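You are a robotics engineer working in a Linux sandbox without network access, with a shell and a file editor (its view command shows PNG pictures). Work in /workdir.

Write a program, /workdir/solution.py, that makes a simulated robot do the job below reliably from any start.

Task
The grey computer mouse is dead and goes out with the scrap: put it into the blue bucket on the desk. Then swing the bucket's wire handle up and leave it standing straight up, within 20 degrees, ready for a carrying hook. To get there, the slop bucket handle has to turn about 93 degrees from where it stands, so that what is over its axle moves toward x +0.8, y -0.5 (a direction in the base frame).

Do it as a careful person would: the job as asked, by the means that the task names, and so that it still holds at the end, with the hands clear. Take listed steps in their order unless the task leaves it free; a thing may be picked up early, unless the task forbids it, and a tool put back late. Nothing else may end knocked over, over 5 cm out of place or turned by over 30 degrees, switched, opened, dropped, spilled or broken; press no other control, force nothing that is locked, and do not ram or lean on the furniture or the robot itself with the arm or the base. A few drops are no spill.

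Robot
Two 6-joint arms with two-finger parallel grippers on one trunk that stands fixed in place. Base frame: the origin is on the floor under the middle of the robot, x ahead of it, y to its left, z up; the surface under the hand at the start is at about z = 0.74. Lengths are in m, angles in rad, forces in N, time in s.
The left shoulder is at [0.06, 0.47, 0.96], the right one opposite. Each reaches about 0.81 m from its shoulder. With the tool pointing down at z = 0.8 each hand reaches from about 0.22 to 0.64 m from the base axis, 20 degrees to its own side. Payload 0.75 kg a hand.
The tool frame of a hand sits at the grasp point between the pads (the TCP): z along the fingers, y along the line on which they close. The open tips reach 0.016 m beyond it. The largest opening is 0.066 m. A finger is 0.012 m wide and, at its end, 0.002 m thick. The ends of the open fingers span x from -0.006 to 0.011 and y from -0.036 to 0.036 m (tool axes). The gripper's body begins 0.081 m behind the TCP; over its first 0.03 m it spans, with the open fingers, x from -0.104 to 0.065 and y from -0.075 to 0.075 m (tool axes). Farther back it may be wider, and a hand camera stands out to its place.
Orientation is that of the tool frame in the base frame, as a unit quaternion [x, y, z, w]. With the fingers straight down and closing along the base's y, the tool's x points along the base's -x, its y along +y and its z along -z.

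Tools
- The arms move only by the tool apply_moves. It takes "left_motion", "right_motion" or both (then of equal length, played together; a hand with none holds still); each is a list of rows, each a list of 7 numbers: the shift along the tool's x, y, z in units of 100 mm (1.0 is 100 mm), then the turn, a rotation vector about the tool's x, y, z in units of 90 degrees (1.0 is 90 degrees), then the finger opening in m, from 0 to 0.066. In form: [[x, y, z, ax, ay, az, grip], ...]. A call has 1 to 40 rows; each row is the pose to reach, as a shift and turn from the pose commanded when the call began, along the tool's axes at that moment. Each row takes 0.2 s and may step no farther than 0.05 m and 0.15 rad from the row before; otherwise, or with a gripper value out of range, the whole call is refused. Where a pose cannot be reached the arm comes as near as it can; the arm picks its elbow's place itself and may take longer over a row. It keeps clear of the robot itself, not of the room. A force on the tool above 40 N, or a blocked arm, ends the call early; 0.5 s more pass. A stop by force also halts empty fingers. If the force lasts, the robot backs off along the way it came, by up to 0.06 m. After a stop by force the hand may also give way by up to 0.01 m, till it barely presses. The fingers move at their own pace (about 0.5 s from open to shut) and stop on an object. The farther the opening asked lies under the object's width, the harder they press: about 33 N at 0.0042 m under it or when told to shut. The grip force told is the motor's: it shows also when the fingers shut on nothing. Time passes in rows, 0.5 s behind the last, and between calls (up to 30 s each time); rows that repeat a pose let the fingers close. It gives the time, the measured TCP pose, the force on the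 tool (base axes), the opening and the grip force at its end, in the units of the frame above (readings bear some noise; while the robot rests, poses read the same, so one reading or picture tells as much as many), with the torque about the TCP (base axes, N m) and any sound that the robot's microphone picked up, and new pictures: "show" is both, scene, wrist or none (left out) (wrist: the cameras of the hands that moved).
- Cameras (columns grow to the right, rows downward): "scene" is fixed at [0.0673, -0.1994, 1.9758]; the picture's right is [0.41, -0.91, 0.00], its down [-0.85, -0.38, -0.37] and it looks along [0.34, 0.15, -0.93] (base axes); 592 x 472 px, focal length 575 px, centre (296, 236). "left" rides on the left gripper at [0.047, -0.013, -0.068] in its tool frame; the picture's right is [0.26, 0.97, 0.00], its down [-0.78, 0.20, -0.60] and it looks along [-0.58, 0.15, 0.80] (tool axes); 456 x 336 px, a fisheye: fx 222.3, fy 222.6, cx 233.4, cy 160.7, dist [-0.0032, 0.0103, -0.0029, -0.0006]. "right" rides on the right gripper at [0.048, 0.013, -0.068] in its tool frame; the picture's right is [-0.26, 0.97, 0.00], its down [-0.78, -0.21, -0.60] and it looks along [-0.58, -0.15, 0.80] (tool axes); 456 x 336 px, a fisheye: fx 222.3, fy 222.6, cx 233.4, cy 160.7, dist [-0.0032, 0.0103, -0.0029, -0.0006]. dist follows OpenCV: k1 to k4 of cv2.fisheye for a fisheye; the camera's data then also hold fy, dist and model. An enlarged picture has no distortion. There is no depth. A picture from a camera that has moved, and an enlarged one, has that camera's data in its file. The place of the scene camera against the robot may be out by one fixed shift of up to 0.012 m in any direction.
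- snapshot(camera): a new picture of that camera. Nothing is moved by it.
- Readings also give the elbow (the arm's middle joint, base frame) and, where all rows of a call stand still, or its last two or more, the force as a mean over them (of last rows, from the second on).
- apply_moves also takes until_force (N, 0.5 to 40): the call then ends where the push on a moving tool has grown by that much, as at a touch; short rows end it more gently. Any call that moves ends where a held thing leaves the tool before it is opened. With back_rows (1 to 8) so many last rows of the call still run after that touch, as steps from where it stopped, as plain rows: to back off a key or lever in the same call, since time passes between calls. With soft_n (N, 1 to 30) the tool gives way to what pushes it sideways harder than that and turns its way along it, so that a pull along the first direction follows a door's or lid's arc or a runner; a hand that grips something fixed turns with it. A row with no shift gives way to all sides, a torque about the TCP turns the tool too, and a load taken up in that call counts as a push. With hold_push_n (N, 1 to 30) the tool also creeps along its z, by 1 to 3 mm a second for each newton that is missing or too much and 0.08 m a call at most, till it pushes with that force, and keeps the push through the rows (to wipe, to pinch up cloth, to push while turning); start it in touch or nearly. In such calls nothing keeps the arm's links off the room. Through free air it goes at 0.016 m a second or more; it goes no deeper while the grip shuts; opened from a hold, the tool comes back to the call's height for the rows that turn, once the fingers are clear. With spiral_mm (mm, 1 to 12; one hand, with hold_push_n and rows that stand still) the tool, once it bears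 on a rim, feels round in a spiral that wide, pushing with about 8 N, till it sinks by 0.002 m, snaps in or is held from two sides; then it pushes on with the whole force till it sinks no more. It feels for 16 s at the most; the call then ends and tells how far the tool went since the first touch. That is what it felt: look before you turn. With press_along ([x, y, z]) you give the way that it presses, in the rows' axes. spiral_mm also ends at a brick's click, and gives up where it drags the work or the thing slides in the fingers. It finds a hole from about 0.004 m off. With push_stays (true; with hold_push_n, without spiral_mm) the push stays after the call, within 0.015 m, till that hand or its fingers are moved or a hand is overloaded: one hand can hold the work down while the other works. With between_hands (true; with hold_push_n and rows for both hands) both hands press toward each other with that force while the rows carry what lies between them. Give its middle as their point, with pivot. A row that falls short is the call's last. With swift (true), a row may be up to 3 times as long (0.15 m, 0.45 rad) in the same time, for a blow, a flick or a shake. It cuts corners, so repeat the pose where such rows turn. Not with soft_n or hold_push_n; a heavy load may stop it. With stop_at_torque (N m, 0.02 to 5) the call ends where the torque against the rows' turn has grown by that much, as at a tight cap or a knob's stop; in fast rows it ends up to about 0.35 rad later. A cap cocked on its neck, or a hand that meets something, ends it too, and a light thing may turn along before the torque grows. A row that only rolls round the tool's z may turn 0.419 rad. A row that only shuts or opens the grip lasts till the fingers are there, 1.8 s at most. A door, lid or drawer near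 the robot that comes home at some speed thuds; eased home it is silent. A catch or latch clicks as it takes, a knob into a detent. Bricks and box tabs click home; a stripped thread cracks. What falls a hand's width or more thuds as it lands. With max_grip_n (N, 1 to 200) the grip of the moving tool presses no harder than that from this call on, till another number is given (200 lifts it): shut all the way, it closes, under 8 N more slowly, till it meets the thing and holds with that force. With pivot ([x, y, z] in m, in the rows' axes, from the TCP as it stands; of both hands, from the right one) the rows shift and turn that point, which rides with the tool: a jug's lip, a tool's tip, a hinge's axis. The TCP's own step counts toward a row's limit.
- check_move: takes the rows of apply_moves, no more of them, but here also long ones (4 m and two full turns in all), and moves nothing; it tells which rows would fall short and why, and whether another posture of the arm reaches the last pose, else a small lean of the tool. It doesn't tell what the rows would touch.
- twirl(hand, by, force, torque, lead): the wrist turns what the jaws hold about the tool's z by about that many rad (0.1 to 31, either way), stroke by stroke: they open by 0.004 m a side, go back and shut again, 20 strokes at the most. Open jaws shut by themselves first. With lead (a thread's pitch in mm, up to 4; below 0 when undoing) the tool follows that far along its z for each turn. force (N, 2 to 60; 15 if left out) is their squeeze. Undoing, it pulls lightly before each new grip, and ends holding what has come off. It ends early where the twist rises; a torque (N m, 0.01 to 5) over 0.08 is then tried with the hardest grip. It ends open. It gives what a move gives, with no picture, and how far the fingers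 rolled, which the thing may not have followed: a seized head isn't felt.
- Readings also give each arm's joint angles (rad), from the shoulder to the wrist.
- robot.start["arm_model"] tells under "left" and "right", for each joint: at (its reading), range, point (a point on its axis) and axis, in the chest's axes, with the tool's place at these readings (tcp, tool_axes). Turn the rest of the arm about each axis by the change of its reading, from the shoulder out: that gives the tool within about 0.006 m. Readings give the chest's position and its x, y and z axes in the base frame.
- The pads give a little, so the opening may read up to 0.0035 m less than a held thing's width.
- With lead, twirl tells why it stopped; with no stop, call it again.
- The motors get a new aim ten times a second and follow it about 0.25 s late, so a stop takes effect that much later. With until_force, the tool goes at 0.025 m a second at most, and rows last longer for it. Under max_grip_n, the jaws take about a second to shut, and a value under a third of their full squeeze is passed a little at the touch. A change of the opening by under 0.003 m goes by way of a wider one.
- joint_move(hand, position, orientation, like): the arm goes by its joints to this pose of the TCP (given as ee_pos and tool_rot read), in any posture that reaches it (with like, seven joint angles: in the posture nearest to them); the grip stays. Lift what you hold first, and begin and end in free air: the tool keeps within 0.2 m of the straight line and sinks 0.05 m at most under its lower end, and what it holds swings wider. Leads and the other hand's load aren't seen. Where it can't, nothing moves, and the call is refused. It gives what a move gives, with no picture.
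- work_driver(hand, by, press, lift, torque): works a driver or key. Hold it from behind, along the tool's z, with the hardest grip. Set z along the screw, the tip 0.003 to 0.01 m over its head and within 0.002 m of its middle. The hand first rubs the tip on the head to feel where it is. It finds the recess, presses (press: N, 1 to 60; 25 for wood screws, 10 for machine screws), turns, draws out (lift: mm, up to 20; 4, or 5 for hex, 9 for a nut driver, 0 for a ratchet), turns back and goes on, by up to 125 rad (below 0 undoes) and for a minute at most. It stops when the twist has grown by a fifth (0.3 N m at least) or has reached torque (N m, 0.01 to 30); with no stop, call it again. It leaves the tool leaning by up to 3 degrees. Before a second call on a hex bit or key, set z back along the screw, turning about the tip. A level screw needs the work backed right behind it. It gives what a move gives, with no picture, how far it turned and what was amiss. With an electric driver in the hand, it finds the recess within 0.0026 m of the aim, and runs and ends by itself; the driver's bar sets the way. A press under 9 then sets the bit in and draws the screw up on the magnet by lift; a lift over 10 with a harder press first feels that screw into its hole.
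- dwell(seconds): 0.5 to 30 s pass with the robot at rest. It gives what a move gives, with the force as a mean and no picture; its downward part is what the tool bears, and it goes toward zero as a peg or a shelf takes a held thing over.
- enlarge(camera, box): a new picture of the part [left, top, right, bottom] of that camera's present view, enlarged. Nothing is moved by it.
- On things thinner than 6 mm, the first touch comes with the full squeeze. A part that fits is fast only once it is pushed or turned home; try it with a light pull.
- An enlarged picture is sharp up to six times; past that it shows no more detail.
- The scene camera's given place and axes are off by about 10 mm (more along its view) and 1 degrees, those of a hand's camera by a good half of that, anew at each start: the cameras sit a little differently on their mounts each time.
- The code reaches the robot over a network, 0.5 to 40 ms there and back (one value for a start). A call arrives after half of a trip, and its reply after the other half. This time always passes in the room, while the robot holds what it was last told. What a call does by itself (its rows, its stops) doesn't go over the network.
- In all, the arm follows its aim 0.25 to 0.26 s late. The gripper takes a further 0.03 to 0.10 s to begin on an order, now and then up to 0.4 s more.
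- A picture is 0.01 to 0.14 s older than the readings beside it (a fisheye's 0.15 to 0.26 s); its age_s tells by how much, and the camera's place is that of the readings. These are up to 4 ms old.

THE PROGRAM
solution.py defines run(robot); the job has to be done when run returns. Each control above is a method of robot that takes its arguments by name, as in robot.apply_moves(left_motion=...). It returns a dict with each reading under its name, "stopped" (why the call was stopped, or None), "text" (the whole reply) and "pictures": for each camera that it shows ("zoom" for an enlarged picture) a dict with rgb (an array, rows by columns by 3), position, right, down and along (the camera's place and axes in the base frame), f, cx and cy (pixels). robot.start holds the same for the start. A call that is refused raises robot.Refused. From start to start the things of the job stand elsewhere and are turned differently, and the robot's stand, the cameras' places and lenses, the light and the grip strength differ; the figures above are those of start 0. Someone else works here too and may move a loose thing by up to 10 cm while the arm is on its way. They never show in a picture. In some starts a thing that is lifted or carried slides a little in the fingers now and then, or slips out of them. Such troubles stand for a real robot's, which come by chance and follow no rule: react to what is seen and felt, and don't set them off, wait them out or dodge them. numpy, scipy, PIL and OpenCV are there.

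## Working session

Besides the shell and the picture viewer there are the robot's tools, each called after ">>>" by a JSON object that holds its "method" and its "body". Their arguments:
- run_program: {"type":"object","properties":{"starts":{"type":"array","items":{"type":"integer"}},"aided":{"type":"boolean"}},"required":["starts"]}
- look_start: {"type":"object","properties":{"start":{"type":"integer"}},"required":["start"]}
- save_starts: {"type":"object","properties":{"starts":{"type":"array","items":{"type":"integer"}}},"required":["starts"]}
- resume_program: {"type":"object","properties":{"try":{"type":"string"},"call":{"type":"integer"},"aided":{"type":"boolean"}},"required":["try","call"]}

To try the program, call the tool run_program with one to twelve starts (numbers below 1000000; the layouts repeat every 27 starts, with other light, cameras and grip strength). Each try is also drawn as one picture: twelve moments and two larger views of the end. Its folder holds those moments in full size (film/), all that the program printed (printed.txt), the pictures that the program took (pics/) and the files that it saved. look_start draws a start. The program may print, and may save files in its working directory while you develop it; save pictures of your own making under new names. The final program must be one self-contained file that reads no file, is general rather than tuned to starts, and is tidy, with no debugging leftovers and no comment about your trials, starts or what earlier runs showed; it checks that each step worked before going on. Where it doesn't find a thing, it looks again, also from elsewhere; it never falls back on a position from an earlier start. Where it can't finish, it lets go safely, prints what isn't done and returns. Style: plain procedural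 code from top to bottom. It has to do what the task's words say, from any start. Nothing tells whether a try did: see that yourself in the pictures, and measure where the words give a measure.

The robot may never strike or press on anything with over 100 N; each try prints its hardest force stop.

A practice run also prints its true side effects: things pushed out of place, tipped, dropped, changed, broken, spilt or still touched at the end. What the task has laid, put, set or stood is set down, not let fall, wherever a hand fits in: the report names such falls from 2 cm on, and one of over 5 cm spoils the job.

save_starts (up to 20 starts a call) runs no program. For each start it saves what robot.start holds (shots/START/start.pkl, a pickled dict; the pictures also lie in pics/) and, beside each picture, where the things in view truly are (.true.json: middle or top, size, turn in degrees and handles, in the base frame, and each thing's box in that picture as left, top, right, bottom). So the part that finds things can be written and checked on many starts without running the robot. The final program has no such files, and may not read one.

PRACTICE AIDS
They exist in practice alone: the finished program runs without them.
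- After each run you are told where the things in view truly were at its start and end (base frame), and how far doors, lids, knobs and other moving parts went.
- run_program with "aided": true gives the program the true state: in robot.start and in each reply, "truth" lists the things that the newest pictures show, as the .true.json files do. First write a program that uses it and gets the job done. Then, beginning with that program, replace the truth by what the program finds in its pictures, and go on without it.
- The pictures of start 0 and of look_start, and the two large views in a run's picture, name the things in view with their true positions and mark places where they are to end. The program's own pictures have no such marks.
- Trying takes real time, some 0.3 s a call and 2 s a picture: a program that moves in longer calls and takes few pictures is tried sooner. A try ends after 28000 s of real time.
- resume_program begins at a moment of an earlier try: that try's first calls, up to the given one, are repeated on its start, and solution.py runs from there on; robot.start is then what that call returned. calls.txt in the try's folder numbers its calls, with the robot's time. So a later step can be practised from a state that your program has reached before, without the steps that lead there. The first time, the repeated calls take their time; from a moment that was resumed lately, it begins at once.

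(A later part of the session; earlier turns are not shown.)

View /workdir/runs/053_start311/film.png

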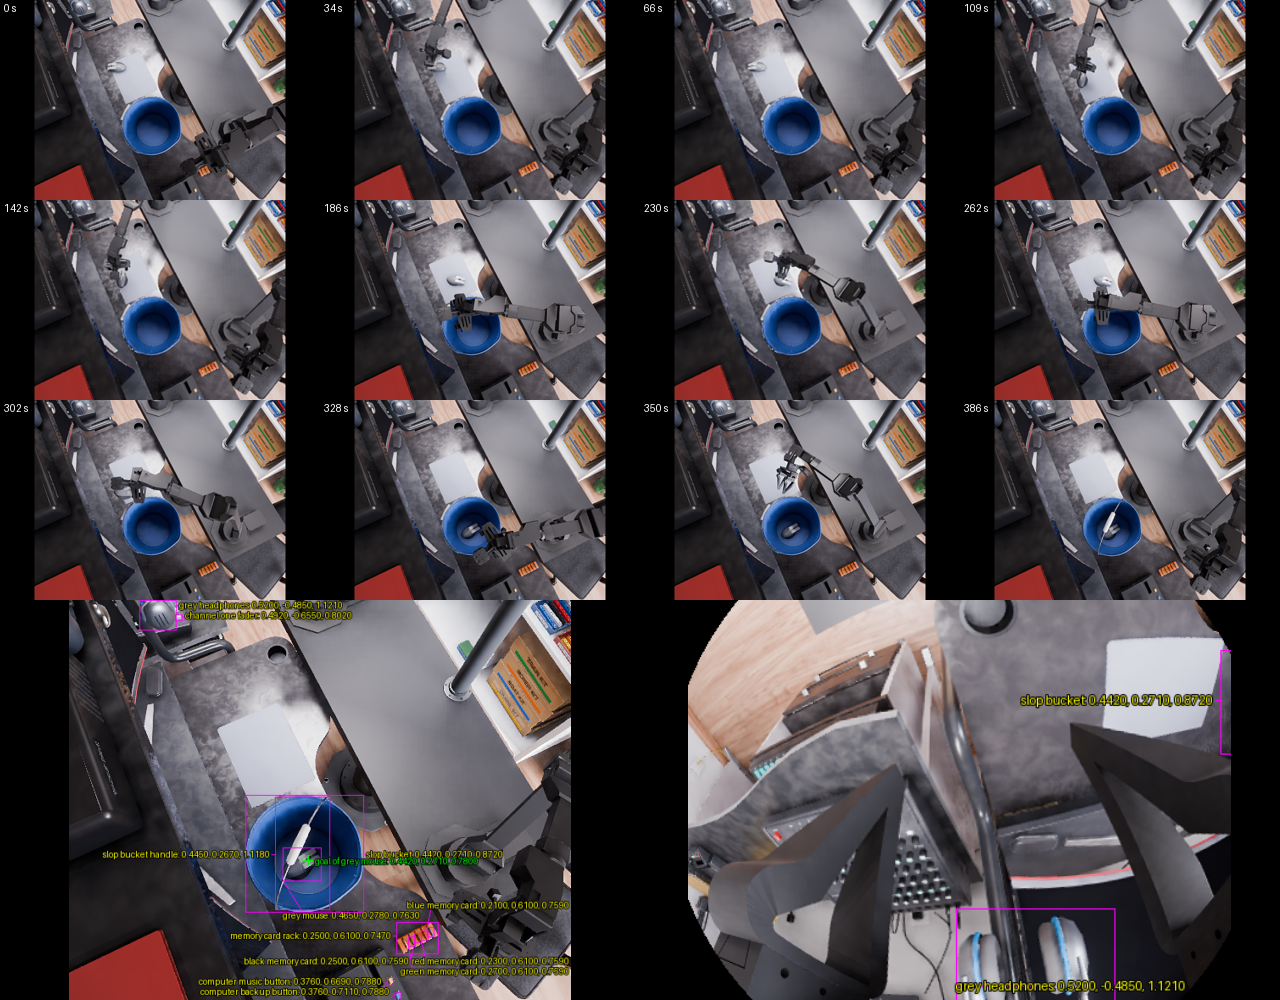

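View /workdir/runs/053_start314/film.png

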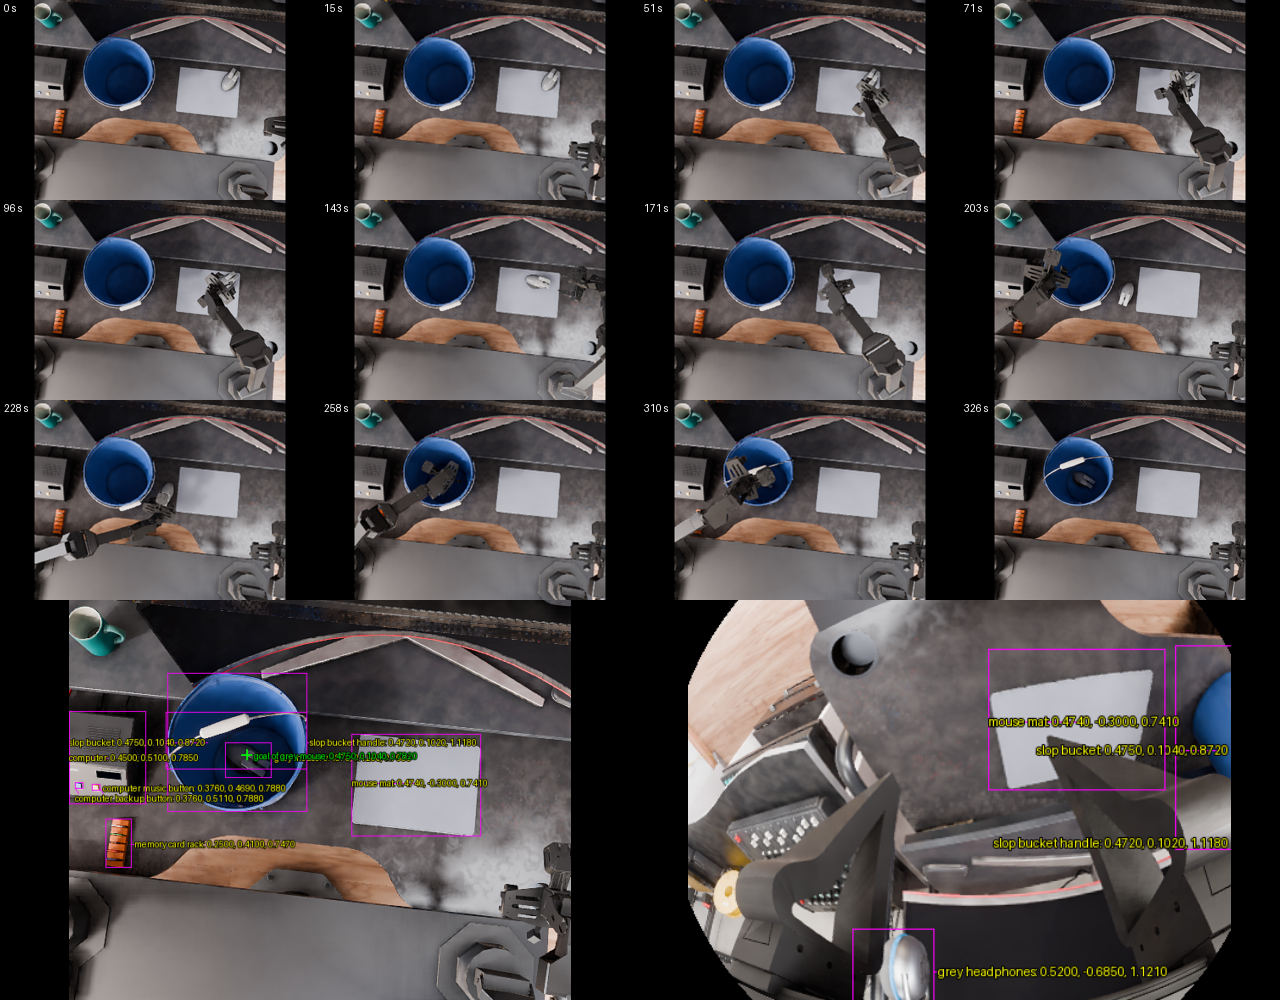

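View /workdir/runs/053_start309/film.png

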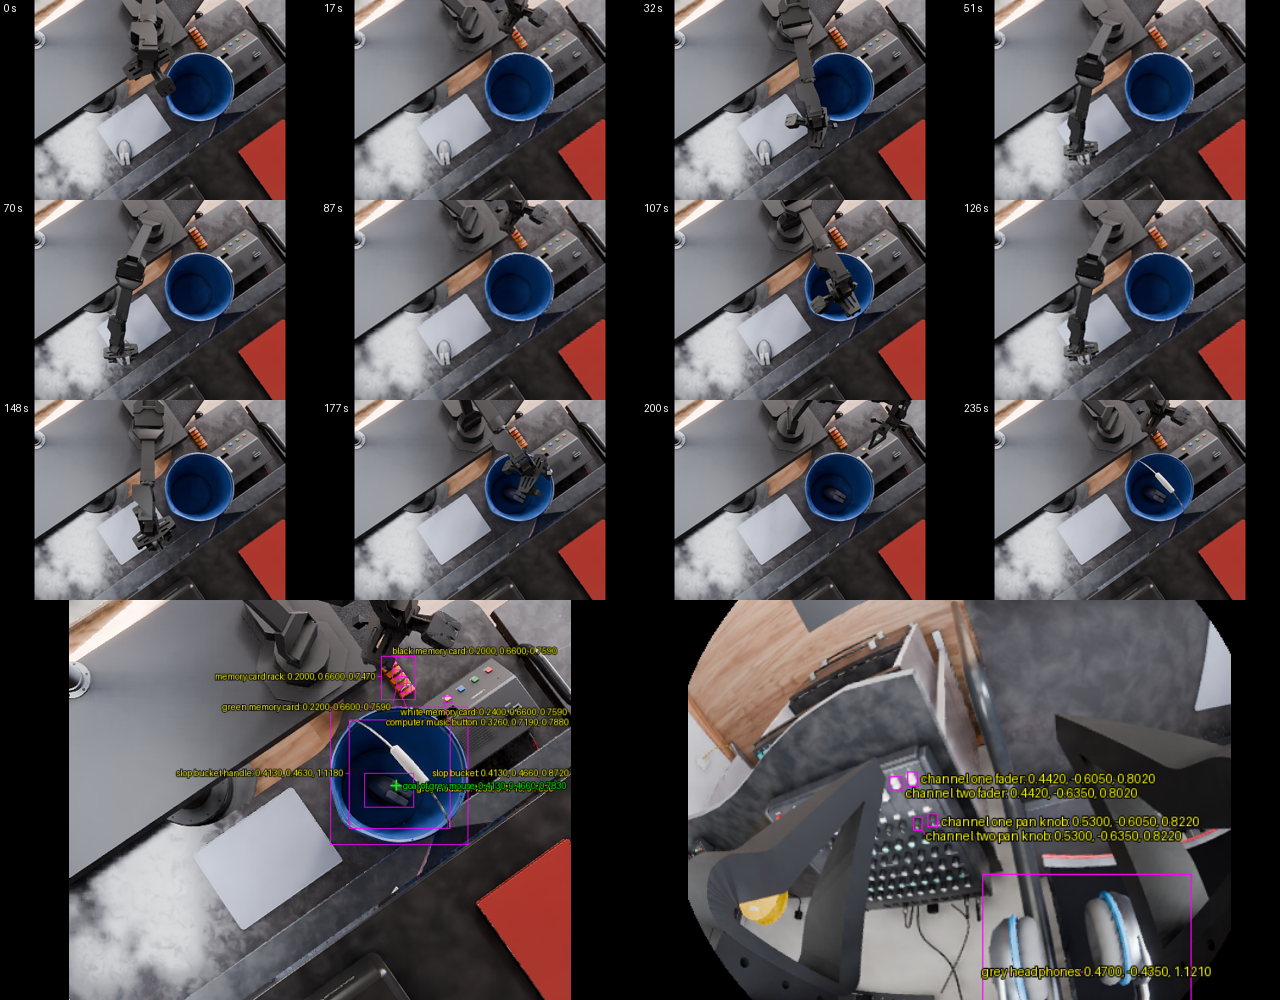

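View /workdir/runs/053_start305/film.png

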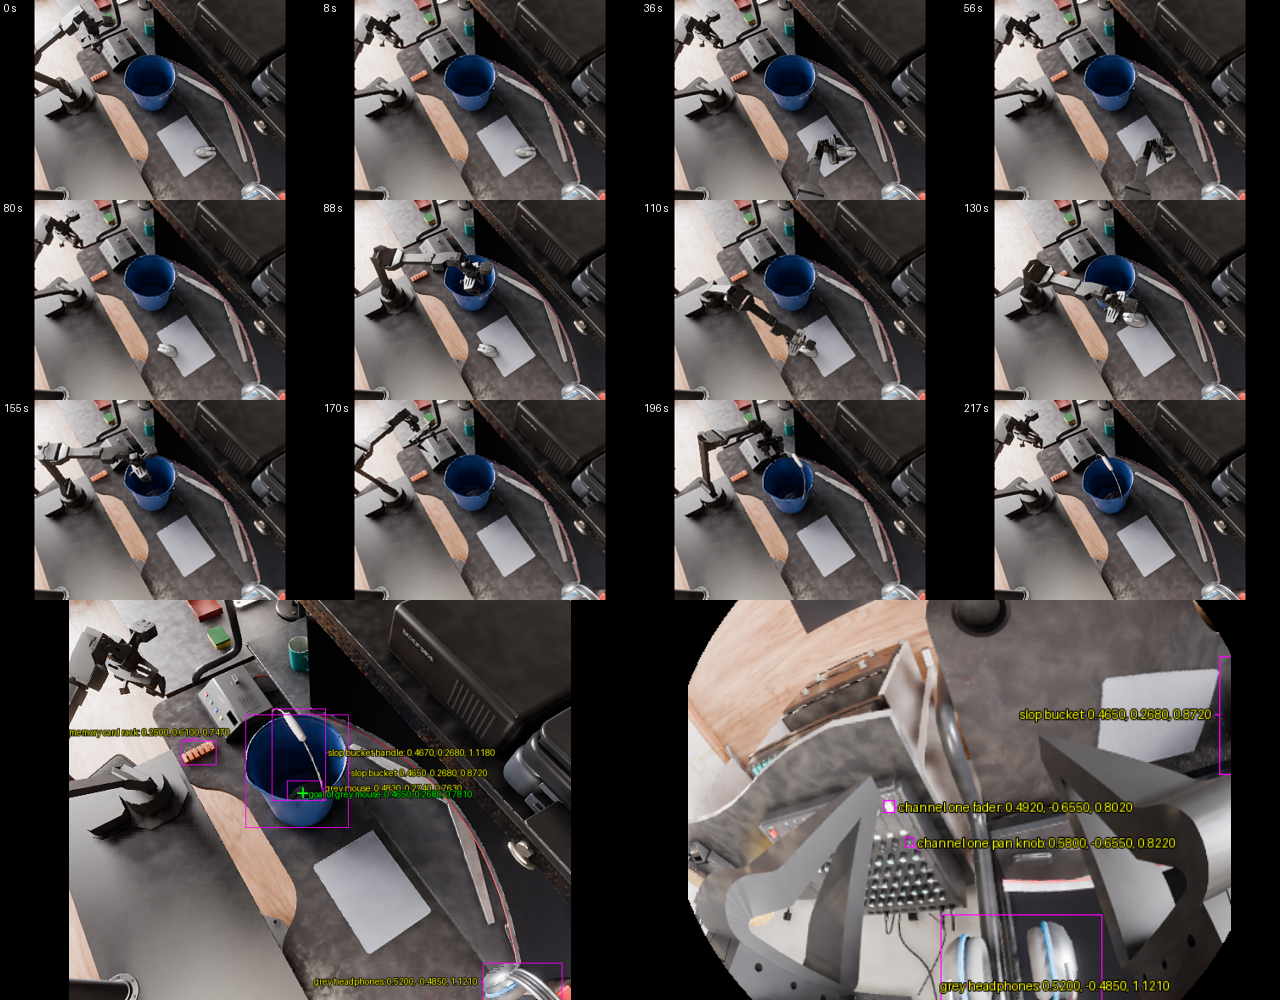

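```bash
cd /workdir && ls runs/053_start314 && head -5 runs/053_start314/calls.txt | cut -c1-250 && grep -n -i -E "left the|leav|slip|thud" runs/053_start3{09,11,14}/calls.txt | cut -c1-260
```

```text
calls.txt
film
film.png
pics
printed.txt
solution.py
1 1.0 s dwell
2 1.1 s snapshot
3 2.4 s dwell
4 2.4 s snapshot
5 5.0 s apply_moves
```

```bash
cd /workdir && cmp solution.py runs/053_start314/solution.py && echo "same as tried"; grep -n -E "^(import|from) " solution.py; grep -n -i -E "open\(|pickle|truth|imwrite|np\.load|np\.save|time\.sleep|^class |trial|start [0-9]|earlier|debug|TODO" solution.py; grep -n "print(" solution.py; sed -n 1,25p solution.py
```

```text
same as tried
9:from itertools import product
11:import cv2
12:import numpy as np
13:from scipy.spatial import ConvexHull
14:from scipy.spatial.transform import Rotation
21:class Unfinished(Exception):
456:        trials = state + 1e-5 * np.eye(len(state) + 1, len(state))
457:        misfit = np.hstack([np.sum((sighted(world, picture, m["thing"], m["points"], trials) - m["found"]) * m["normals"], -1) / m["blur"]
756:        trials = best[rng.integers(len(best), size=n)] + width * rng.uniform(-1, 1, (n, len(centre)))
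757:        trials = np.vstack([best, np.clip(trials, -1, 1)])
758:        worths = np.nan_to_num(worth(centre + trials * spread), nan=-9.0)
759:        best, width = trials[np.argsort(-worths)[:8]], min(0.55 * width, 0.4)
822:        def worth(trials):
823:            q = bucket_postures(world, hand, load, trials, height)
825:            return merit(trials, q, gap) + 0.3 * ease(q) - 0.03 * np.sum((q - path[-1]) ** 2, -1)
1436:        print("The mouse has slipped from the fingers.")
1681:        print("The handle is not up yet.")
1706:        print(f"The arms are not parked ({trouble}).")
1719:        print(f"Not done: {' and '.join(to_do)} ({trouble}).")
1721:    print("The mouse lies in the bucket and the handle stands upright.")
"""Put the grey mouse into the blue bucket, then stand the bucket's handle upright.

Desk, bucket, handle and mouse are found by fitting their outlines to the pictures. Each fit also corrects what is
believed about the cameras and the arms' joints, so the hands can be guided to within a few millimetres. The mouse
is wider than the fingers open, so it is pinched by its buttons; if need be, one arm first lays it down within the
other's reach. The handle is scooped up with a fingertip and pushed along its arc between the open fingers.
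"""

from itertools import product

import cv2
import numpy as np
from scipy.spatial import ConvexHull
from scipy.spatial.transform import Rotation

UP = np.array([0.0, 0.0, 1.0])
OPEN = 0.066
HANDS = ("left", "right")


class Unfinished(Exception):
    """A step could not be done."""


# ---------------------------------------------------------------- geometry
```

>>> {"method": "run_program", "body": {"starts": [315,316,317,318,319,320,321,322,323,324,325,326], "aided": false}}

```text
start 315: the program ran to its end; ended at 233 s after 135 calls; force stops 0; side effects: none; picture: runs/054_start315/film.png
truly, at the start (base frame, m): grey mouse middle [0.553, -0.402, 0.762], turned -118.0 degrees; slop bucket middle [0.46, 0.085, 0.872], turned -24.0 degrees; slop bucket handle middle [0.407, -0.037, 0.978], turned to 93.0 degrees (shut 93.0, open -93.0); grey headphones middle [0.52, -0.685, 1.121], turned -90.0 degrees; computer music button middle [0.376, 0.469, 0.788], slid to -0.0 (shut 0.0, open 0.003); computer backup button middle [0.376, 0.511, 0.788], slid to -0.0 (shut 0.0, open 0.003); computer write button middle [0.376, 0.553, 0.788], slid to -0.0 (shut 0.0, open 0.003); computer power button middle [0.376, 0.595, 0.788], slid to -0.0 (shut 0.0, open 0.003); white memory card middle [0.29, 0.41, 0.759], turned -90.0 degrees; blue memory card middle [0.21, 0.41, 0.759], turned -90.0 degrees; computer middle [0.45, 0.51, 0.785], turned -90.0 degrees; memory card rack middle [0.25, 0.41, 0.747], turned -90.0 degrees
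truly, at the end (base frame, m): grey mouse middle [0.495, 0.083, 0.763], turned 91.0 degrees; slop bucket middle [0.461, 0.085, 0.872], turned -23.0 degrees; slop bucket handle middle [0.458, 0.08, 1.118], turned to 2.5 degrees (shut 93.0, open -93.0); grey headphones middle [0.52, -0.685, 1.121], turned -90.0 degrees; blue memory card middle [0.21, 0.41, 0.759], turned -90.0 degrees; red memory card middle [0.23, 0.41, 0.759], turned -90.0 degrees; black memory card middle [0.25, 0.41, 0.759], turned -90.0 degrees; green memory card middle [0.27, 0.41, 0.759], turned -90.0 degrees; white memory card middle [0.29, 0.41, 0.759], turned -90.0 degrees; mouse mat middle [0.486, -0.3, 0.741], turned -180.0 degrees; memory card rack middle [0.25, 0.41, 0.747], turned -90.0 degrees; computer middle [0.45, 0.51, 0.785], turned -90.0 degrees
truly, parts that move: slop bucket handle turns from 93 (shut) to -93 (open) degrees: 93 at the start, 2.5 to 93 on the way, 2.5 at the end; computer music button slides from 0 (shut) to 3 (open) mm: -0 at the start, -0 to -0 on the way, -0 at the end; computer backup button slides from 0 (shut) to 3 (open) mm: -0 at the start, -0 to -0 on the way, -0 at the end; computer write button slides from 0 (shut) to 3 (open) mm: -0 at the start, -0 to -0 on the way, -0 at the end; computer power button slides from 0 (shut) to 3 (open) mm: -0 at the start, -0 to -0 on the way, -0 at the end; curved monitor power switch turns from 0 (shut) to 24 (open) degrees: 24 at the start, 24 to 24 on the way, 24 at the end
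The mouse lies in the bucket and the handle stands upright.

start 316: the program ran to its end; ended at 217 s after 138 calls; force stops 0; side effects: none; picture: runs/054_start316/film.png
truly, at the start (base frame, m): grey mouse middle [0.51, -0.33, 0.762], turned -118.0 degrees; slop bucket middle [0.419, 0.119, 0.872], turned -166.0 degrees; slop bucket handle middle [0.387, 0.248, 0.978], turned to 93.0 degrees (shut 93.0, open -93.0); grey headphones middle [0.52, -0.585, 1.121], turned -90.0 degrees; computer music button middle [0.376, 0.569, 0.788], slid to -0.0 (shut 0.0, open 0.003); white memory card middle [0.29, 0.51, 0.759], turned -90.0 degrees; inkjet scanner output flap middle [0.573, -0.402, 1.446], turned to -0.0 degrees (shut 0.0, open 62.0); green memory card middle [0.27, 0.51, 0.759], turned -90.0 degrees; computer backup button middle [0.376, 0.611, 0.788], slid to -0.0 (shut 0.0, open 0.003); black memory card middle [0.25, 0.51, 0.759], turned -90.0 degrees; red memory card middle [0.23, 0.51, 0.759], turned -90.0 degrees; blue memory card middle [0.21, 0.51, 0.759], turned -90.0 degrees; memory card rack middle [0.25, 0.51, 0.747], turned -90.0 degrees; computer write button middle [0.376, 0.653, 0.788], slid to -0.0 (shut 0.0, open 0.003); computer middle [0.45, 0.61, 0.785], turned -90.0 degrees; computer power button middle [0.376, 0.695, 0.788], slid to -0.0 (shut 0.0, open 0.003)
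truly, at the end (base frame, m): grey mouse middle [0.445, 0.124, 0.763], turned 87.0 degrees; slop bucket middle [0.42, 0.117, 0.872], turned -166.0 degrees; slop bucket handle middle [0.419, 0.118, 1.118], turned to 0.4 degrees (shut 93.0, open -93.0); grey headphones middle [0.52, -0.585, 1.121], turned -90.0 degrees; blue memory card middle [0.21, 0.51, 0.759], turned -90.0 degrees; red memory card middle [0.23, 0.51, 0.759], turned -90.0 degrees; black memory card middle [0.25, 0.51, 0.759], turned -90.0 degrees; green memory card middle [0.27, 0.51, 0.759], turned -90.0 degrees; computer music button middle [0.376, 0.569, 0.788], slid to -0.0 (shut 0.0, open 0.003); computer backup button middle [0.376, 0.611, 0.788], slid to -0.0 (shut 0.0, open 0.003); white memory card middle [0.29, 0.51, 0.759], turned -90.0 degrees; memory card rack middle [0.25, 0.51, 0.747], turned -90.0 degrees; computer write button middle [0.376, 0.653, 0.788], slid to -0.0 (shut 0.0, open 0.003); computer power button middle [0.376, 0.695, 0.788], slid to -0.0 (shut 0.0, open 0.003); mouse mat middle [0.443, -0.228, 0.741], turned 180.0 degrees; computer middle [0.45, 0.61, 0.785], turned -90.0 degrees
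truly, parts that move: slop bucket handle turns from 93 (shut) to -93 (open) degrees: 93 at the start, 0.4 to 93 on the way, 0.4 at the end; computer music button slides from 0 (shut) to 3 (open) mm: -0 at the start, -0 to -0 on the way, -0 at the end; inkjet scanner output flap turns from 0 (shut) to 62 (open) degrees: -0 at the start, -0 to -0 on the way, -0 at the end; computer backup button slides from 0 (shut) to 3 (open) mm: -0 at the start, -0 to -0 on the way, -0 at the end; computer write button slides from 0 (shut) to 3 (open) mm: -0 at the start, -0 to -0 on the way, -0 at the end; computer power button slides from 0 (shut) to 3 (open) mm: -0 at the start, -0 to -0 on the way, -0 at the end; microphone turns from 0 (shut) to 80 (open) degrees: 0 at the start, 0 to 0 on the way, 0 at the end
The mouse lies in the bucket and the handle stands upright.

start 317: the program ran to its end; ended at 227 s after 136 calls; force stops 0; side effects: none; picture: runs/054_start317/film.png
truly, at the start (base frame, m): grey mouse middle [0.48, -0.302, 0.762], turned -118.0 degrees; slop bucket middle [0.465, 0.134, 0.872], turned -18.0 degrees; slop bucket handle middle [0.424, 0.008, 0.978], turned to 93.0 degrees (shut 93.0, open -93.0); grey headphones middle [0.52, -0.585, 1.121], turned -90.0 degrees; computer music button middle [0.376, 0.569, 0.788], slid to -0.0 (shut 0.0, open 0.003); white memory card middle [0.29, 0.51, 0.759], turned -90.0 degrees; green memory card middle [0.27, 0.51, 0.759], turned -90.0 degrees; computer backup button middle [0.376, 0.611, 0.788], slid to -0.0 (shut 0.0, open 0.003); black memory card middle [0.25, 0.51, 0.759], turned -90.0 degrees; red memory card middle [0.23, 0.51, 0.759], turned -90.0 degrees; blue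 memory card middle [0.21, 0.51, 0.759], turned -90.0 degrees; memory card rack middle [0.25, 0.51, 0.747], turned -90.0 degrees; computer write button middle [0.376, 0.653, 0.788], slid to -0.0 (shut 0.0, open 0.003); computer middle [0.45, 0.61, 0.785], turned -90.0 degrees
truly, at the end (base frame, m): grey mouse middle [0.498, 0.136, 0.763], turned 103.0 degrees; slop bucket middle [0.466, 0.134, 0.872], turned -17.0 degrees; slop bucket handle middle [0.464, 0.129, 1.118], turned to 2.3 degrees (shut 93.0, open -93.0); grey headphones middle [0.52, -0.585, 1.121], turned -90.0 degrees; blue memory card middle [0.21, 0.51, 0.759], turned -90.0 degrees; red memory card middle [0.23, 0.51, 0.759], turned -90.0 degrees; black memory card middle [0.25, 0.51, 0.759], turned -90.0 degrees; computer music button middle [0.376, 0.569, 0.788], slid to -0.0 (shut 0.0, open 0.003); green memory card middle [0.27, 0.51, 0.759], turned -90.0 degrees; white memory card middle [0.29, 0.51, 0.759], turned -90.0 degrees; memory card rack middle [0.25, 0.51, 0.747], turned -90.0 degrees; mouse mat middle [0.413, -0.2, 0.741], turned -180.0 degrees; computer middle [0.45, 0.61, 0.785], turned -90.0 degrees; remote control pod middle [0.635, -0.525, 0.848], turned -110.0 degrees
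truly, parts that move: slop bucket handle turns from 93 (shut) to -93 (open) degrees: 93 at the start, 2.3 to 93 on the way, 2.3 at the end; computer music button slides from 0 (shut) to 3 (open) mm: -0 at the start, -0 to -0 on the way, -0 at the end; computer backup button slides from 0 (shut) to 3 (open) mm: -0 at the start, -0 to -0 on the way, -0 at the end; computer write button slides from 0 (shut) to 3 (open) mm: -0 at the start, -0 to -0 on the way, -0 at the end; microphone turns from 0 (shut) to 80 (open) degrees: 0 at the start, 0 to 0 on the way, 0 at the end; curved monitor power switch turns from 0 (shut) to 24 (open) degrees: 24 at the start, 24 to 24 on the way, 24 at the end
The mouse lies in the bucket and the handle stands upright.

start 318: the program ran to its end; ended at 224 s after 139 calls; force stops 0; side effects: none; picture: runs/054_start318/film.png
truly, at the start (base frame, m): grey mouse middle [0.553, -0.352, 0.762], turned -118.0 degrees; slop bucket middle [0.438, 0.107, 0.872], turned -134.0 degrees; slop bucket handle middle [0.342, 0.199, 0.978], turned to 93.0 degrees (shut 93.0, open -93.0); grey headphones middle [0.52, -0.635, 1.121], turned -90.0 degrees; computer music button middle [0.376, 0.519, 0.788], slid to -0.0 (shut 0.0, open 0.003); computer backup button middle [0.376, 0.561, 0.788], slid to -0.0 (shut 0.0, open 0.003); computer write button middle [0.376, 0.603, 0.788], slid to -0.0 (shut 0.0, open 0.003); blue memory card middle [0.21, 0.46, 0.759], turned -90.0 degrees; memory card rack middle [0.25, 0.46, 0.747], turned -90.0 degrees; computer power button middle [0.376, 0.645, 0.788], slid to -0.0 (shut 0.0, open 0.003); computer middle [0.45, 0.56, 0.785], turned -90.0 degrees
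truly, at the end (base frame, m): grey mouse middle [0.477, 0.1, 0.763], turned 91.0 degrees; slop bucket middle [0.441, 0.106, 0.872], turned -134.0 degrees; slop bucket handle middle [0.44, 0.107, 1.118], turned to 0.6 degrees (shut 93.0, open -93.0); grey headphones middle [0.52, -0.635, 1.121], turned -90.0 degrees; computer backup button middle [0.376, 0.561, 0.788], slid to -0.0 (shut 0.0, open 0.003); computer music button middle [0.376, 0.519, 0.788], slid to -0.0 (shut 0.0, open 0.003); computer write button middle [0.376, 0.603, 0.788], slid to -0.0 (shut 0.0, open 0.003); red memory card middle [0.23, 0.46, 0.759], turned -90.0 degrees; black memory card middle [0.25, 0.46, 0.759], turned -90.0 degrees; computer power button middle [0.376, 0.645, 0.788], slid to -0.0 (shut 0.0, open 0.003); memory card rack middle [0.25, 0.46, 0.747], turned -90.0 degrees; computer middle [0.45, 0.56, 0.785], turned -90.0 degrees
truly, parts that move: slop bucket handle turns from 93 (shut) to -93 (open) degrees: 93 at the start, 0.6 to 93 on the way, 0.6 at the end; computer music button slides from 0 (shut) to 3 (open) mm: -0 at the start, -0 to -0 on the way, -0 at the end; computer backup button slides from 0 (shut) to 3 (open) mm: -0 at the start, -0 to -0 on the way, -0 at the end; computer write button slides from 0 (shut) to 3 (open) mm: -0 at the start, -0 to -0 on the way, -0 at the end; computer power button slides from 0 (shut) to 3 (open) mm: -0 at the start, -0 to -0 on the way, -0 at the end; microphone turns from 0 (shut) to 80 (open) degrees: 0 at the start, 0 to 0 on the way, 0 at the end
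The mouse lies in the bucket and the handle stands upright.

start 319: the program ran to its end; ended at 222 s after 135 calls; force stops 0; side effects: none; picture: runs/054_start319/film.png
truly, at the start (base frame, m): grey mouse middle [0.484, -0.402, 0.762], turned -118.0 degrees; slop bucket middle [0.444, 0.073, 0.872], turned 133.0 degrees; slop bucket handle middle [0.541, 0.163, 0.978], turned to 93.0 degrees (shut 93.0, open -93.0); grey headphones middle [0.52, -0.685, 1.121], turned -90.0 degrees; computer music button middle [0.376, 0.469, 0.788], slid to -0.0 (shut 0.0, open 0.003); computer write button middle [0.376, 0.553, 0.788], slid to -0.0 (shut 0.0, open 0.003); blue memory card middle [0.21, 0.41, 0.759], turned -90.0 degrees; computer middle [0.45, 0.51, 0.785], turned -90.0 degrees; memory card rack middle [0.25, 0.41, 0.747], turned -90.0 degrees
truly, at the end (base frame, m): grey mouse middle [0.456, 0.085, 0.763], turned 95.0 degrees; slop bucket middle [0.444, 0.072, 0.872], turned 132.0 degrees; slop bucket handle middle [0.444, 0.072, 1.118], turned to 0.1 degrees (shut 93.0, open -93.0); grey headphones middle [0.52, -0.685, 1.121], turned -90.0 degrees; mouse mat middle [0.417, -0.3, 0.741], turned 180.0 degrees; memory card rack middle [0.25, 0.41, 0.747], turned -90.0 degrees; microphone middle [0.396, -0.72, 1.338], turned to 0.0 degrees (shut 0.0, open 80.0)
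truly, parts that move: slop bucket handle turns from 93 (shut) to -93 (open) degrees: 93 at the start, 0.1 to 93 on the way, 0.1 at the end; computer music button slides from 0 (shut) to 3 (open) mm: -0 at the start, -0 to -0 on the way, -0 at the end; computer write button slides from 0 (shut) to 3 (open) mm: -0 at the start, -0 to -0 on the way, -0 at the end; curved monitor power switch turns from 0 (shut) to 24 (open) degrees: 24 at the start, 24 to 24 on the way, 24 at the end; computer backup button slides from 0 (shut) to 3 (open) mm: -0 at the start, -0 to -0 on the way, -0 at the end; microphone turns from 0 (shut) to 80 (open) degrees: 0 at the start, 0 to 0 on the way, 0 at the end
The mouse lies in the bucket and the handle stands upright.

start 320: the program ran to its end; ended at 272 s after 164 calls; force stops 0; side effects: none; picture: runs/054_start320/film.png
truly, at the start (base frame, m): grey mouse middle [0.51, -0.377, 0.762], turned -118.0 degrees; slop bucket middle [0.477, 0.099, 0.872], turned -136.0 degrees; slop bucket handle middle [0.385, 0.194, 0.978], turned to 93.0 degrees (shut 93.0, open -93.0); grey headphones middle [0.52, -0.635, 1.121], turned -90.0 degrees; computer music button middle [0.376, 0.519, 0.788], slid to -0.0 (shut 0.0, open 0.003); green memory card middle [0.27, 0.46, 0.759], turned -90.0 degrees; blue memory card middle [0.21, 0.46, 0.759], turned -90.0 degrees; memory card rack middle [0.25, 0.46, 0.747], turned -90.0 degrees; computer middle [0.45, 0.56, 0.785], turned -90.0 degrees
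truly, at the end (base frame, m): grey mouse middle [0.498, 0.106, 0.763], turned 106.0 degrees; slop bucket middle [0.48, 0.097, 0.872], turned -136.0 degrees; slop bucket handle middle [0.479, 0.098, 1.118], turned to 0.6 degrees (shut 93.0, open -93.0); grey headphones middle [0.52, -0.635, 1.121], turned -90.0 degrees; blue memory card middle [0.21, 0.46, 0.759], turned -90.0 degrees; red memory card middle [0.23, 0.46, 0.759], turned -90.0 degrees; black memory card middle [0.25, 0.46, 0.759], turned -90.0 degrees; green memory card middle [0.27, 0.46, 0.759], turned -90.0 degrees; memory card rack middle [0.25, 0.46, 0.747], turned -90.0 degrees; mouse mat middle [0.443, -0.275, 0.741], turned 180.0 degrees; computer middle [0.45, 0.56, 0.785], turned -90.0 degrees
truly, parts that move: slop bucket handle turns from 93 (shut) to -93 (open) degrees: 93 at the start, 0.6 to 93 on the way, 0.6 at the end; computer music button slides from 0 (shut) to 3 (open) mm: -0 at the start, -0 to -0 on the way, -0 at the end; microphone turns from 0 (shut) to 80 (open) degrees: 0 at the start, 0 to 0 on the way, 0 at the end; curved monitor power switch turns from 0 (shut) to 24 (open) degrees: 24 at the start, 24 to 24 on the way, 24 at the end
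The mouse has slipped from the fingers.
The mouse lies in the bucket and the handle stands upright.

start 321: the program ran to its end; ended at 258 s after 163 calls; force stops 0; side effects: none; picture: runs/054_start321/film.png
truly, at the start (base frame, m): grey mouse middle [0.555, -0.202, 0.762], turned -118.0 degrees; slop bucket middle [0.483, 0.268, 0.872], turned -20.0 degrees; slop bucket handle middle [0.438, 0.143, 0.978], turned to 93.0 degrees (shut 93.0, open -93.0); grey headphones middle [0.52, -0.485, 1.121], turned -90.0 degrees; white memory card middle [0.29, 0.61, 0.759], turned -90.0 degrees; green memory card middle [0.27, 0.61, 0.759], turned -90.0 degrees; black memory card middle [0.25, 0.61, 0.759], turned -90.0 degrees; inkjet scanner output flap middle [0.573, -0.302, 1.446], turned to -0.0 degrees (shut 0.0, open 62.0); blue memory card middle [0.21, 0.61, 0.759], turned -90.0 degrees; memory card rack middle [0.25, 0.61, 0.747], turned -90.0 degrees; microphone boom middle [0.534, -0.7, 1.456], turned to 0.0 degrees (shut 0.0, open 70.0); channel one fader middle [0.492, -0.655, 0.802], slid to -0.0 (shut 0.0, open 0.055)
truly, at the end (base frame, m): grey mouse middle [0.506, 0.274, 0.763], turned 94.0 degrees; slop bucket middle [0.484, 0.268, 0.872], turned -20.0 degrees; slop bucket handle middle [0.484, 0.268, 1.118], turned to 0.0 degrees (shut 93.0, open -93.0); grey headphones middle [0.52, -0.485, 1.121], turned -90.0 degrees; black memory card middle [0.25, 0.61, 0.759], turned -90.0 degrees; green memory card middle [0.27, 0.61, 0.759], turned -90.0 degrees; white memory card middle [0.29, 0.61, 0.759], turned -90.0 degrees; channel one fader middle [0.492, -0.655, 0.802], slid to -0.0 (shut 0.0, open 0.055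); memory card rack middle [0.25, 0.61, 0.747], turned -90.0 degrees; computer music button middle [0.376, 0.669, 0.788], slid to -0.0 (shut 0.0, open 0.003); computer backup button middle [0.376, 0.711, 0.788], slid to -0.0 (shut 0.0, open 0.003); computer write button middle [0.376, 0.753, 0.788], slid to -0.0 (shut 0.0, open 0.003); channel one pan knob middle [0.58, -0.655, 0.822], turned to 120.0 degrees (shut 0.0, open 240.0)
truly, parts that move: slop bucket handle turns from 93 (shut) to -93 (open) degrees: 93 at the start, 0 to 93 on the way, 0 at the end; inkjet scanner output flap turns from 0 (shut) to 62 (open) degrees: -0 at the start, -0 to -0 on the way, -0 at the end; microphone boom turns from 0 (shut) to 70 (open) degrees: 0 at the start, 0 to 0 on the way, 0 at the end; channel one fader slides from 0 (shut) to 55 (open) mm: -0 at the start, -0 to -0 on the way, -0 at the end; curved monitor power switch turns from 0 (shut) to 24 (open) degrees: 24 at the start, 24 to 24 on the way, 24 at the end; channel two fader slides from 0 (shut) to 55 (open) mm: -0 at the start, -0 to -0 on the way, -0 at the end; channel three fader slides from 0 (shut) to 55 (open) mm: 17 at the start, 17 to 17 on the way, 17 at the end; computer music button slides from 0 (shut) to 3 (open) mm: -0 at the start, -0 to -0 on the way, -0 at the end
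The mouse has slipped from the fingers.
The mouse lies in the bucket and the handle stands upright.

start 322: the program ran to its end; ended at 226 s after 138 calls; force stops 0; side effects: none; picture: runs/054_start322/film.png
truly, at the start (base frame, m): grey mouse middle [0.479, -0.402, 0.762], turned -118.0 degrees; slop bucket middle [0.459, 0.029, 0.872], turned -88.0 degrees; slop bucket handle middle [0.326, 0.025, 0.978], turned to 93.0 degrees (shut 93.0, open -93.0); grey headphones middle [0.52, -0.685, 1.121], turned -90.0 degrees; computer music button middle [0.376, 0.469, 0.788], slid to -0.0 (shut 0.0, open 0.003); computer backup button middle [0.376, 0.511, 0.788], slid to -0.0 (shut 0.0, open 0.003); computer write button middle [0.376, 0.553, 0.788], slid to -0.0 (shut 0.0, open 0.003); computer power button middle [0.376, 0.595, 0.788], slid to -0.0 (shut 0.0, open 0.003); red memory card middle [0.23, 0.41, 0.759], turned -90.0 degrees; blue memory card middle [0.21, 0.41, 0.759], turned -90.0 degrees; computer middle [0.45, 0.51, 0.785], turned -90.0 degrees; memory card rack middle [0.25, 0.41, 0.747], turned -90.0 degrees
truly, at the end (base frame, m): grey mouse middle [0.455, 0.032, 0.763], turned 94.0 degrees; slop bucket middle [0.46, 0.029, 0.872], turned -88.0 degrees; slop bucket handle middle [0.457, 0.029, 1.118], turned to 1.1 degrees (shut 93.0, open -93.0); grey headphones middle [0.52, -0.685, 1.121], turned -90.0 degrees; computer write button middle [0.376, 0.553, 0.788], slid to -0.0 (shut 0.0, open 0.003); computer power button middle [0.376, 0.595, 0.788], slid to -0.0 (shut 0.0, open 0.003); computer backup button middle [0.376, 0.511, 0.788], slid to -0.0 (shut 0.0, open 0.003); mouse mat middle [0.412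, -0.3, 0.741], turned 180.0 degrees; computer music button middle [0.376, 0.469, 0.788], slid to -0.0 (shut 0.0, open 0.003); blue memory card middle [0.21, 0.41, 0.759], turned -90.0 degrees; microphone middle [0.396, -0.72, 1.338], turned to 0.0 degrees (shut 0.0, open 80.0); memory card rack middle [0.25, 0.41, 0.747], turned -90.0 degrees; computer middle [0.45, 0.51, 0.785], turned -90.0 degrees
truly, parts that move: slop bucket handle turns from 93 (shut) to -93 (open) degrees: 93 at the start, 1.1 to 93 on the way, 1.1 at the end; computer music button slides from 0 (shut) to 3 (open) mm: -0 at the start, -0 to -0 on the way, -0 at the end; computer backup button slides from 0 (shut) to 3 (open) mm: -0 at the start, -0 to -0 on the way, -0 at the end; computer write button slides from 0 (shut) to 3 (open) mm: -0 at the start, -0 to -0 on the way, -0 at the end; computer power button slides from 0 (shut) to 3 (open) mm: -0 at the start, -0 to -0 on the way, -0 at the end; curved monitor power switch turns from 0 (shut) to 24 (open) degrees: 24 at the start, 24 to 24 on the way, 24 at the end; microphone turns from 0 (shut) to 80 (open) degrees: 0 at the start, 0 to 0 on the way, 0 at the end
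The mouse lies in the bucket and the handle stands upright.

start 323: the program ran to its end; ended at 282 s after 171 calls; force stops 0; side effects: none; picture: runs/054_start323/film.png
truly, at the start (base frame, m): grey mouse middle [0.554, -0.202, 0.762], turned -118.0 degrees; slop bucket middle [0.432, 0.297, 0.872], turned 91.0 degrees; slop bucket handle middle [0.565, 0.299, 0.978], turned to 93.0 degrees (shut 93.0, open -93.0); grey headphones middle [0.52, -0.485, 1.121], turned -90.0 degrees; inkjet scanner output flap middle [0.573, -0.302, 1.446], turned to -0.0 degrees (shut 0.0, open 62.0); blue memory card middle [0.21, 0.61, 0.759], turned -90.0 degrees; memory card rack middle [0.25, 0.61, 0.747], turned -90.0 degrees; computer backup button middle [0.376, 0.711, 0.788], slid to -0.0 (shut 0.0, open 0.003)
truly, at the end (base frame, m): grey mouse middle [0.449, 0.28, 0.763], turned 69.0 degrees; slop bucket middle [0.428, 0.291, 0.872], turned 91.0 degrees; slop bucket handle middle [0.43, 0.291, 1.118], turned to 0.9 degrees (shut 93.0, open -93.0); grey headphones middle [0.52, -0.485, 1.121], turned -90.0 degrees; blue memory card middle [0.21, 0.61, 0.759], turned -90.0 degrees; red memory card middle [0.23, 0.61, 0.759], turned -90.0 degrees; black memory card middle [0.25, 0.61, 0.759], turned -90.0 degrees; green memory card middle [0.27, 0.61, 0.759], turned -90.0 degrees; white memory card middle [0.29, 0.61, 0.759], turned -90.0 degrees; channel one fader middle [0.492, -0.655, 0.802], slid to -0.0 (shut 0.0, open 0.055); memory card rack middle [0.25, 0.61, 0.747], turned -90.0 degrees; computer music button middle [0.376, 0.669, 0.788], slid to -0.0 (shut 0.0, open 0.003); channel two fader middle [0.492, -0.685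, 0.802], slid to -0.0 (shut 0.0, open 0.055); computer backup button middle [0.376, 0.711, 0.788], slid to -0.0 (shut 0.0, open 0.003); computer write button middle [0.376, 0.753, 0.788], slid to -0.0 (shut 0.0, open 0.003); channel one pan knob middle [0.58, -0.655, 0.822], turned to 120.0 degrees (shut 0.0, open 240.0)
truly, parts that move: slop bucket handle turns from 93 (shut) to -93 (open) degrees: 93 at the start, 0.9 to 93 on the way, 0.9 at the end; inkjet scanner output flap turns from 0 (shut) to 62 (open) degrees: -0 at the start, -0 to -0 on the way, -0 at the end; computer backup button slides from 0 (shut) to 3 (open) mm: -0 at the start, -0 to -0 on the way, -0 at the end; computer write button slides from 0 (shut) to 3 (open) mm: -0 at the start, -0 to -0 on the way, -0 at the end; channel two fader slides from 0 (shut) to 55 (open) mm: -0 at the start, -0 to -0 on the way, -0 at the end; channel one pan knob turns from 0 (shut) to 240 (open) degrees: 120 at the start, 120 to 120 on the way, 120 at the end; curved monitor power switch turns from 0 (shut) to 24 (open) degrees: 24 at the start, 24 to 24 on the way, 24 at the end; computer music button slides from 0 (shut) to 3 (open) mm: -0 at the start, -0 to -0 on the way, -0 at the end
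The mouse has slipped from the fingers.
The mouse lies in the bucket and the handle stands upright.

start 324: the program ran to its end; ended at 300 s after 188 calls; force stops 0; side effects: none; picture: runs/054_start324/film.png
truly, at the start (base frame, m): grey mouse middle [0.488, -0.402, 0.762], turned -118.0 degrees; slop bucket middle [0.457, 0.096, 0.872], turned -122.0 degrees; slop bucket handle middle [0.344, 0.166, 0.978], turned to 93.0 degrees (shut 93.0, open -93.0); grey headphones middle [0.52, -0.685, 1.121], turned -90.0 degrees; computer music button middle [0.376, 0.469, 0.788], slid to -0.0 (shut 0.0, open 0.003); blue memory card middle [0.21, 0.41, 0.759], turned -90.0 degrees; computer middle [0.45, 0.51, 0.785], turned -90.0 degrees; memory card rack middle [0.25, 0.41, 0.747], turned -90.0 degrees
truly, at the end (base frame, m): grey mouse middle [0.484, 0.087, 0.763], turned 109.0 degrees; slop bucket middle [0.458, 0.095, 0.872], turned -122.0 degrees; slop bucket handle middle [0.458, 0.095, 1.118], turned to 0.2 degrees (shut 93.0, open -93.0); grey headphones middle [0.52, -0.685, 1.121], turned -90.0 degrees; mouse mat middle [0.421, -0.3, 0.741], turned 180.0 degrees; computer music button middle [0.376, 0.469, 0.788], slid to -0.0 (shut 0.0, open 0.003); blue memory card middle [0.21, 0.41, 0.759], turned -90.0 degrees; microphone middle [0.396, -0.72, 1.338], turned to 0.0 degrees (shut 0.0, open 80.0); memory card rack middle [0.25, 0.41, 0.747], turned -90.0 degrees; computer middle [0.45, 0.51, 0.785], turned -90.0 degrees
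truly, parts that move: slop bucket handle turns from 93 (shut) to -93 (open) degrees: 93 at the start, 0.2 to 93 on the way, 0.2 at the end; computer music button slides from 0 (shut) to 3 (open) mm: -0 at the start, -0 to -0 on the way, -0 at the end; microphone turns from 0 (shut) to 80 (open) degrees: 0 at the start, 0 to 0 on the way, 0 at the end; curved monitor power switch turns from 0 (shut) to 24 (open) degrees: 24 at the start, 24 to 24 on the way, 24 at the end; computer backup button slides from 0 (shut) to 3 (open) mm: -0 at the start, -0 to -0 on the way, -0 at the end
The mouse has slipped from the fingers.
The mouse lies in the bucket and the handle stands upright.

start 325: the program ran to its end; ended at 476 s after 306 calls; force stops 0; side effects: none; picture: runs/054_start325/film.png
truly, at the start (base frame, m): grey mouse middle [0.548, -0.402, 0.762], turned -118.0 degrees; slop bucket middle [0.477, 0.128, 0.872], turned 16.0 degrees; slop bucket handle middle [0.515, 0.001, 0.978], turned to 93.0 degrees (shut 93.0, open -93.0); grey headphones middle [0.52, -0.685, 1.121], turned -90.0 degrees; computer music button middle [0.376, 0.469, 0.788], slid to -0.0 (shut 0.0, open 0.003); computer backup button middle [0.376, 0.511, 0.788], slid to -0.0 (shut 0.0, open 0.003); computer write button middle [0.376, 0.553, 0.788], slid to -0.0 (shut 0.0, open 0.003); computer power button middle [0.376, 0.595, 0.788], slid to -0.0 (shut 0.0, open 0.003); white memory card middle [0.29, 0.41, 0.759], turned -90.0 degrees; green memory card middle [0.27, 0.41, 0.759], turned -90.0 degrees; black memory card middle [0.25, 0.41, 0.759], turned -90.0 degrees; red memory card middle [0.23, 0.41, 0.759], turned -90.0 degrees; computer middle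 [0.45, 0.51, 0.785], turned -90.0 degrees; blue memory card middle [0.21, 0.41, 0.759], turned -90.0 degrees; memory card rack middle [0.25, 0.41, 0.747], turned -90.0 degrees
truly, at the end (base frame, m): grey mouse middle [0.501, 0.148, 0.763], turned 129.0 degrees; slop bucket middle [0.477, 0.128, 0.872], turned 16.0 degrees; slop bucket handle middle [0.477, 0.127, 1.118], turned to 0.2 degrees (shut 93.0, open -93.0); grey headphones middle [0.52, -0.685, 1.121], turned -90.0 degrees; computer backup button middle [0.376, 0.511, 0.788], slid to -0.0 (shut 0.0, open 0.003); computer music button middle [0.376, 0.469, 0.788], slid to -0.0 (shut 0.0, open 0.003); blue memory card middle [0.21, 0.41, 0.759], turned -90.0 degrees; red memory card middle [0.23, 0.41, 0.759], turned -90.0 degrees; black memory card middle [0.25, 0.41, 0.759], turned -90.0 degrees; green memory card middle [0.27, 0.41, 0.759], turned -90.0 degrees; white memory card middle [0.29, 0.41, 0.759], turned -90.0 degrees; memory card rack middle [0.25, 0.41, 0.747], turned -90.0 degrees; mouse mat middle [0.481, -0.3, 0.741], turned -180.0 degrees; computer middle [0.45, 0.51, 0.785], turned -90.0 degrees
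truly, parts that move: slop bucket handle turns from 93 (shut) to -93 (open) degrees: 93 at the start, 0.2 to 93 on the way, 0.2 at the end; computer music button slides from 0 (shut) to 3 (open) mm: -0 at the start, -0 to -0 on the way, -0 at the end; computer backup button slides from 0 (shut) to 3 (open) mm: -0 at the start, -0 to -0 on the way, -0 at the end; computer write button slides from 0 (shut) to 3 (open) mm: -0 at the start, -0 to -0 on the way, -0 at the end; computer power button slides from 0 (shut) to 3 (open) mm: -0 at the start, -0 to -0 on the way, -0 at the end; microphone turns from 0 (shut) to 80 (open) degrees: 0 at the start, 0 to 0 on the way, 0 at the end; curved monitor power switch turns from 0 (shut) to 24 (open) degrees: 24 at the start, 24 to 24 on the way, 24 at the end
The mouse has slipped from the fingers.
The mouse has slipped from the fingers.
The mouse has slipped from the fingers.
The mouse lies in the bucket and the handle stands upright.

start 326: the program ran to its end; ended at 222 s after 139 calls; force stops 0; side effects: none; picture: runs/054_start326/film.png
truly, at the start (base frame, m): grey mouse middle [0.542, -0.302, 0.762], turned -118.0 degrees; slop bucket middle [0.46, 0.124, 0.872], turned -166.0 degrees; slop bucket handle middle [0.429, 0.253, 0.978], turned to 93.0 degrees (shut 93.0, open -93.0); grey headphones middle [0.52, -0.585, 1.121], turned -90.0 degrees; computer music button middle [0.376, 0.569, 0.788], slid to -0.0 (shut 0.0, open 0.003); white memory card middle [0.29, 0.51, 0.759], turned -90.0 degrees; computer backup button middle [0.376, 0.611, 0.788], slid to -0.0 (shut 0.0, open 0.003); black memory card middle [0.25, 0.51, 0.759], turned -90.0 degrees; red memory card middle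 [0.23, 0.51, 0.759], turned -90.0 degrees; blue memory card middle [0.21, 0.51, 0.759], turned -90.0 degrees; memory card rack middle [0.25, 0.51, 0.747], turned -90.0 degrees; computer write button middle [0.376, 0.653, 0.788], slid to -0.0 (shut 0.0, open 0.003); computer middle [0.45, 0.61, 0.785], turned -90.0 degrees
truly, at the end (base frame, m): grey mouse middle [0.493, 0.117, 0.763], turned 78.0 degrees; slop bucket middle [0.461, 0.122, 0.872], turned -166.0 degrees; slop bucket handle middle [0.462, 0.118, 1.118], turned to -1.8 degrees (shut 93.0, open -93.0); grey headphones middle [0.52, -0.585, 1.121], turned -90.0 degrees; red memory card middle [0.23, 0.51, 0.759], turned -90.0 degrees; blue memory card middle [0.21, 0.51, 0.759], turned -90.0 degrees; computer music button middle [0.376, 0.569, 0.788], slid to -0.0 (shut 0.0, open 0.003); black memory card middle [0.25, 0.51, 0.759], turned -90.0 degrees; computer backup button middle [0.376, 0.611, 0.788], slid to -0.0 (shut 0.0, open 0.003); white memory card middle [0.29, 0.51, 0.759], turned -90.0 degrees; computer write button middle [0.376, 0.653, 0.788], slid to -0.0 (shut 0.0, open 0.003); memory card rack middle [0.25, 0.51, 0.747], turned -90.0 degrees; computer power button middle [0.376, 0.695, 0.788], slid to -0.0 (shut 0.0, open 0.003); computer middle [0.45, 0.61, 0.785], turned -90.0 degrees
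truly, parts that move: slop bucket handle turns from 93 (shut) to -93 (open) degrees: 93 at the start, -1.8 to 93 on the way, -1.8 at the end; computer music button slides from 0 (shut) to 3 (open) mm: -0 at the start, -0 to -0 on the way, -0 at the end; computer backup button slides from 0 (shut) to 3 (open) mm: -0 at the start, -0 to -0 on the way, -0 at the end; computer write button slides from 0 (shut) to 3 (open) mm: -0 at the start, -0 to -0 on the way, -0 at the end; curved monitor power switch turns from 0 (shut) to 24 (open) degrees: 24 at the start, 24 to 24 on the way, 24 at the end; computer power button slides from 0 (shut) to 3 (open) mm: -0 at the start, -0 to -0 on the way, -0 at the end; microphone turns from 0 (shut) to 80 (open) degrees: 0 at the start, 0 to 0 on the way, 0 at the end
The mouse lies in the bucket and the handle stands upright.
```

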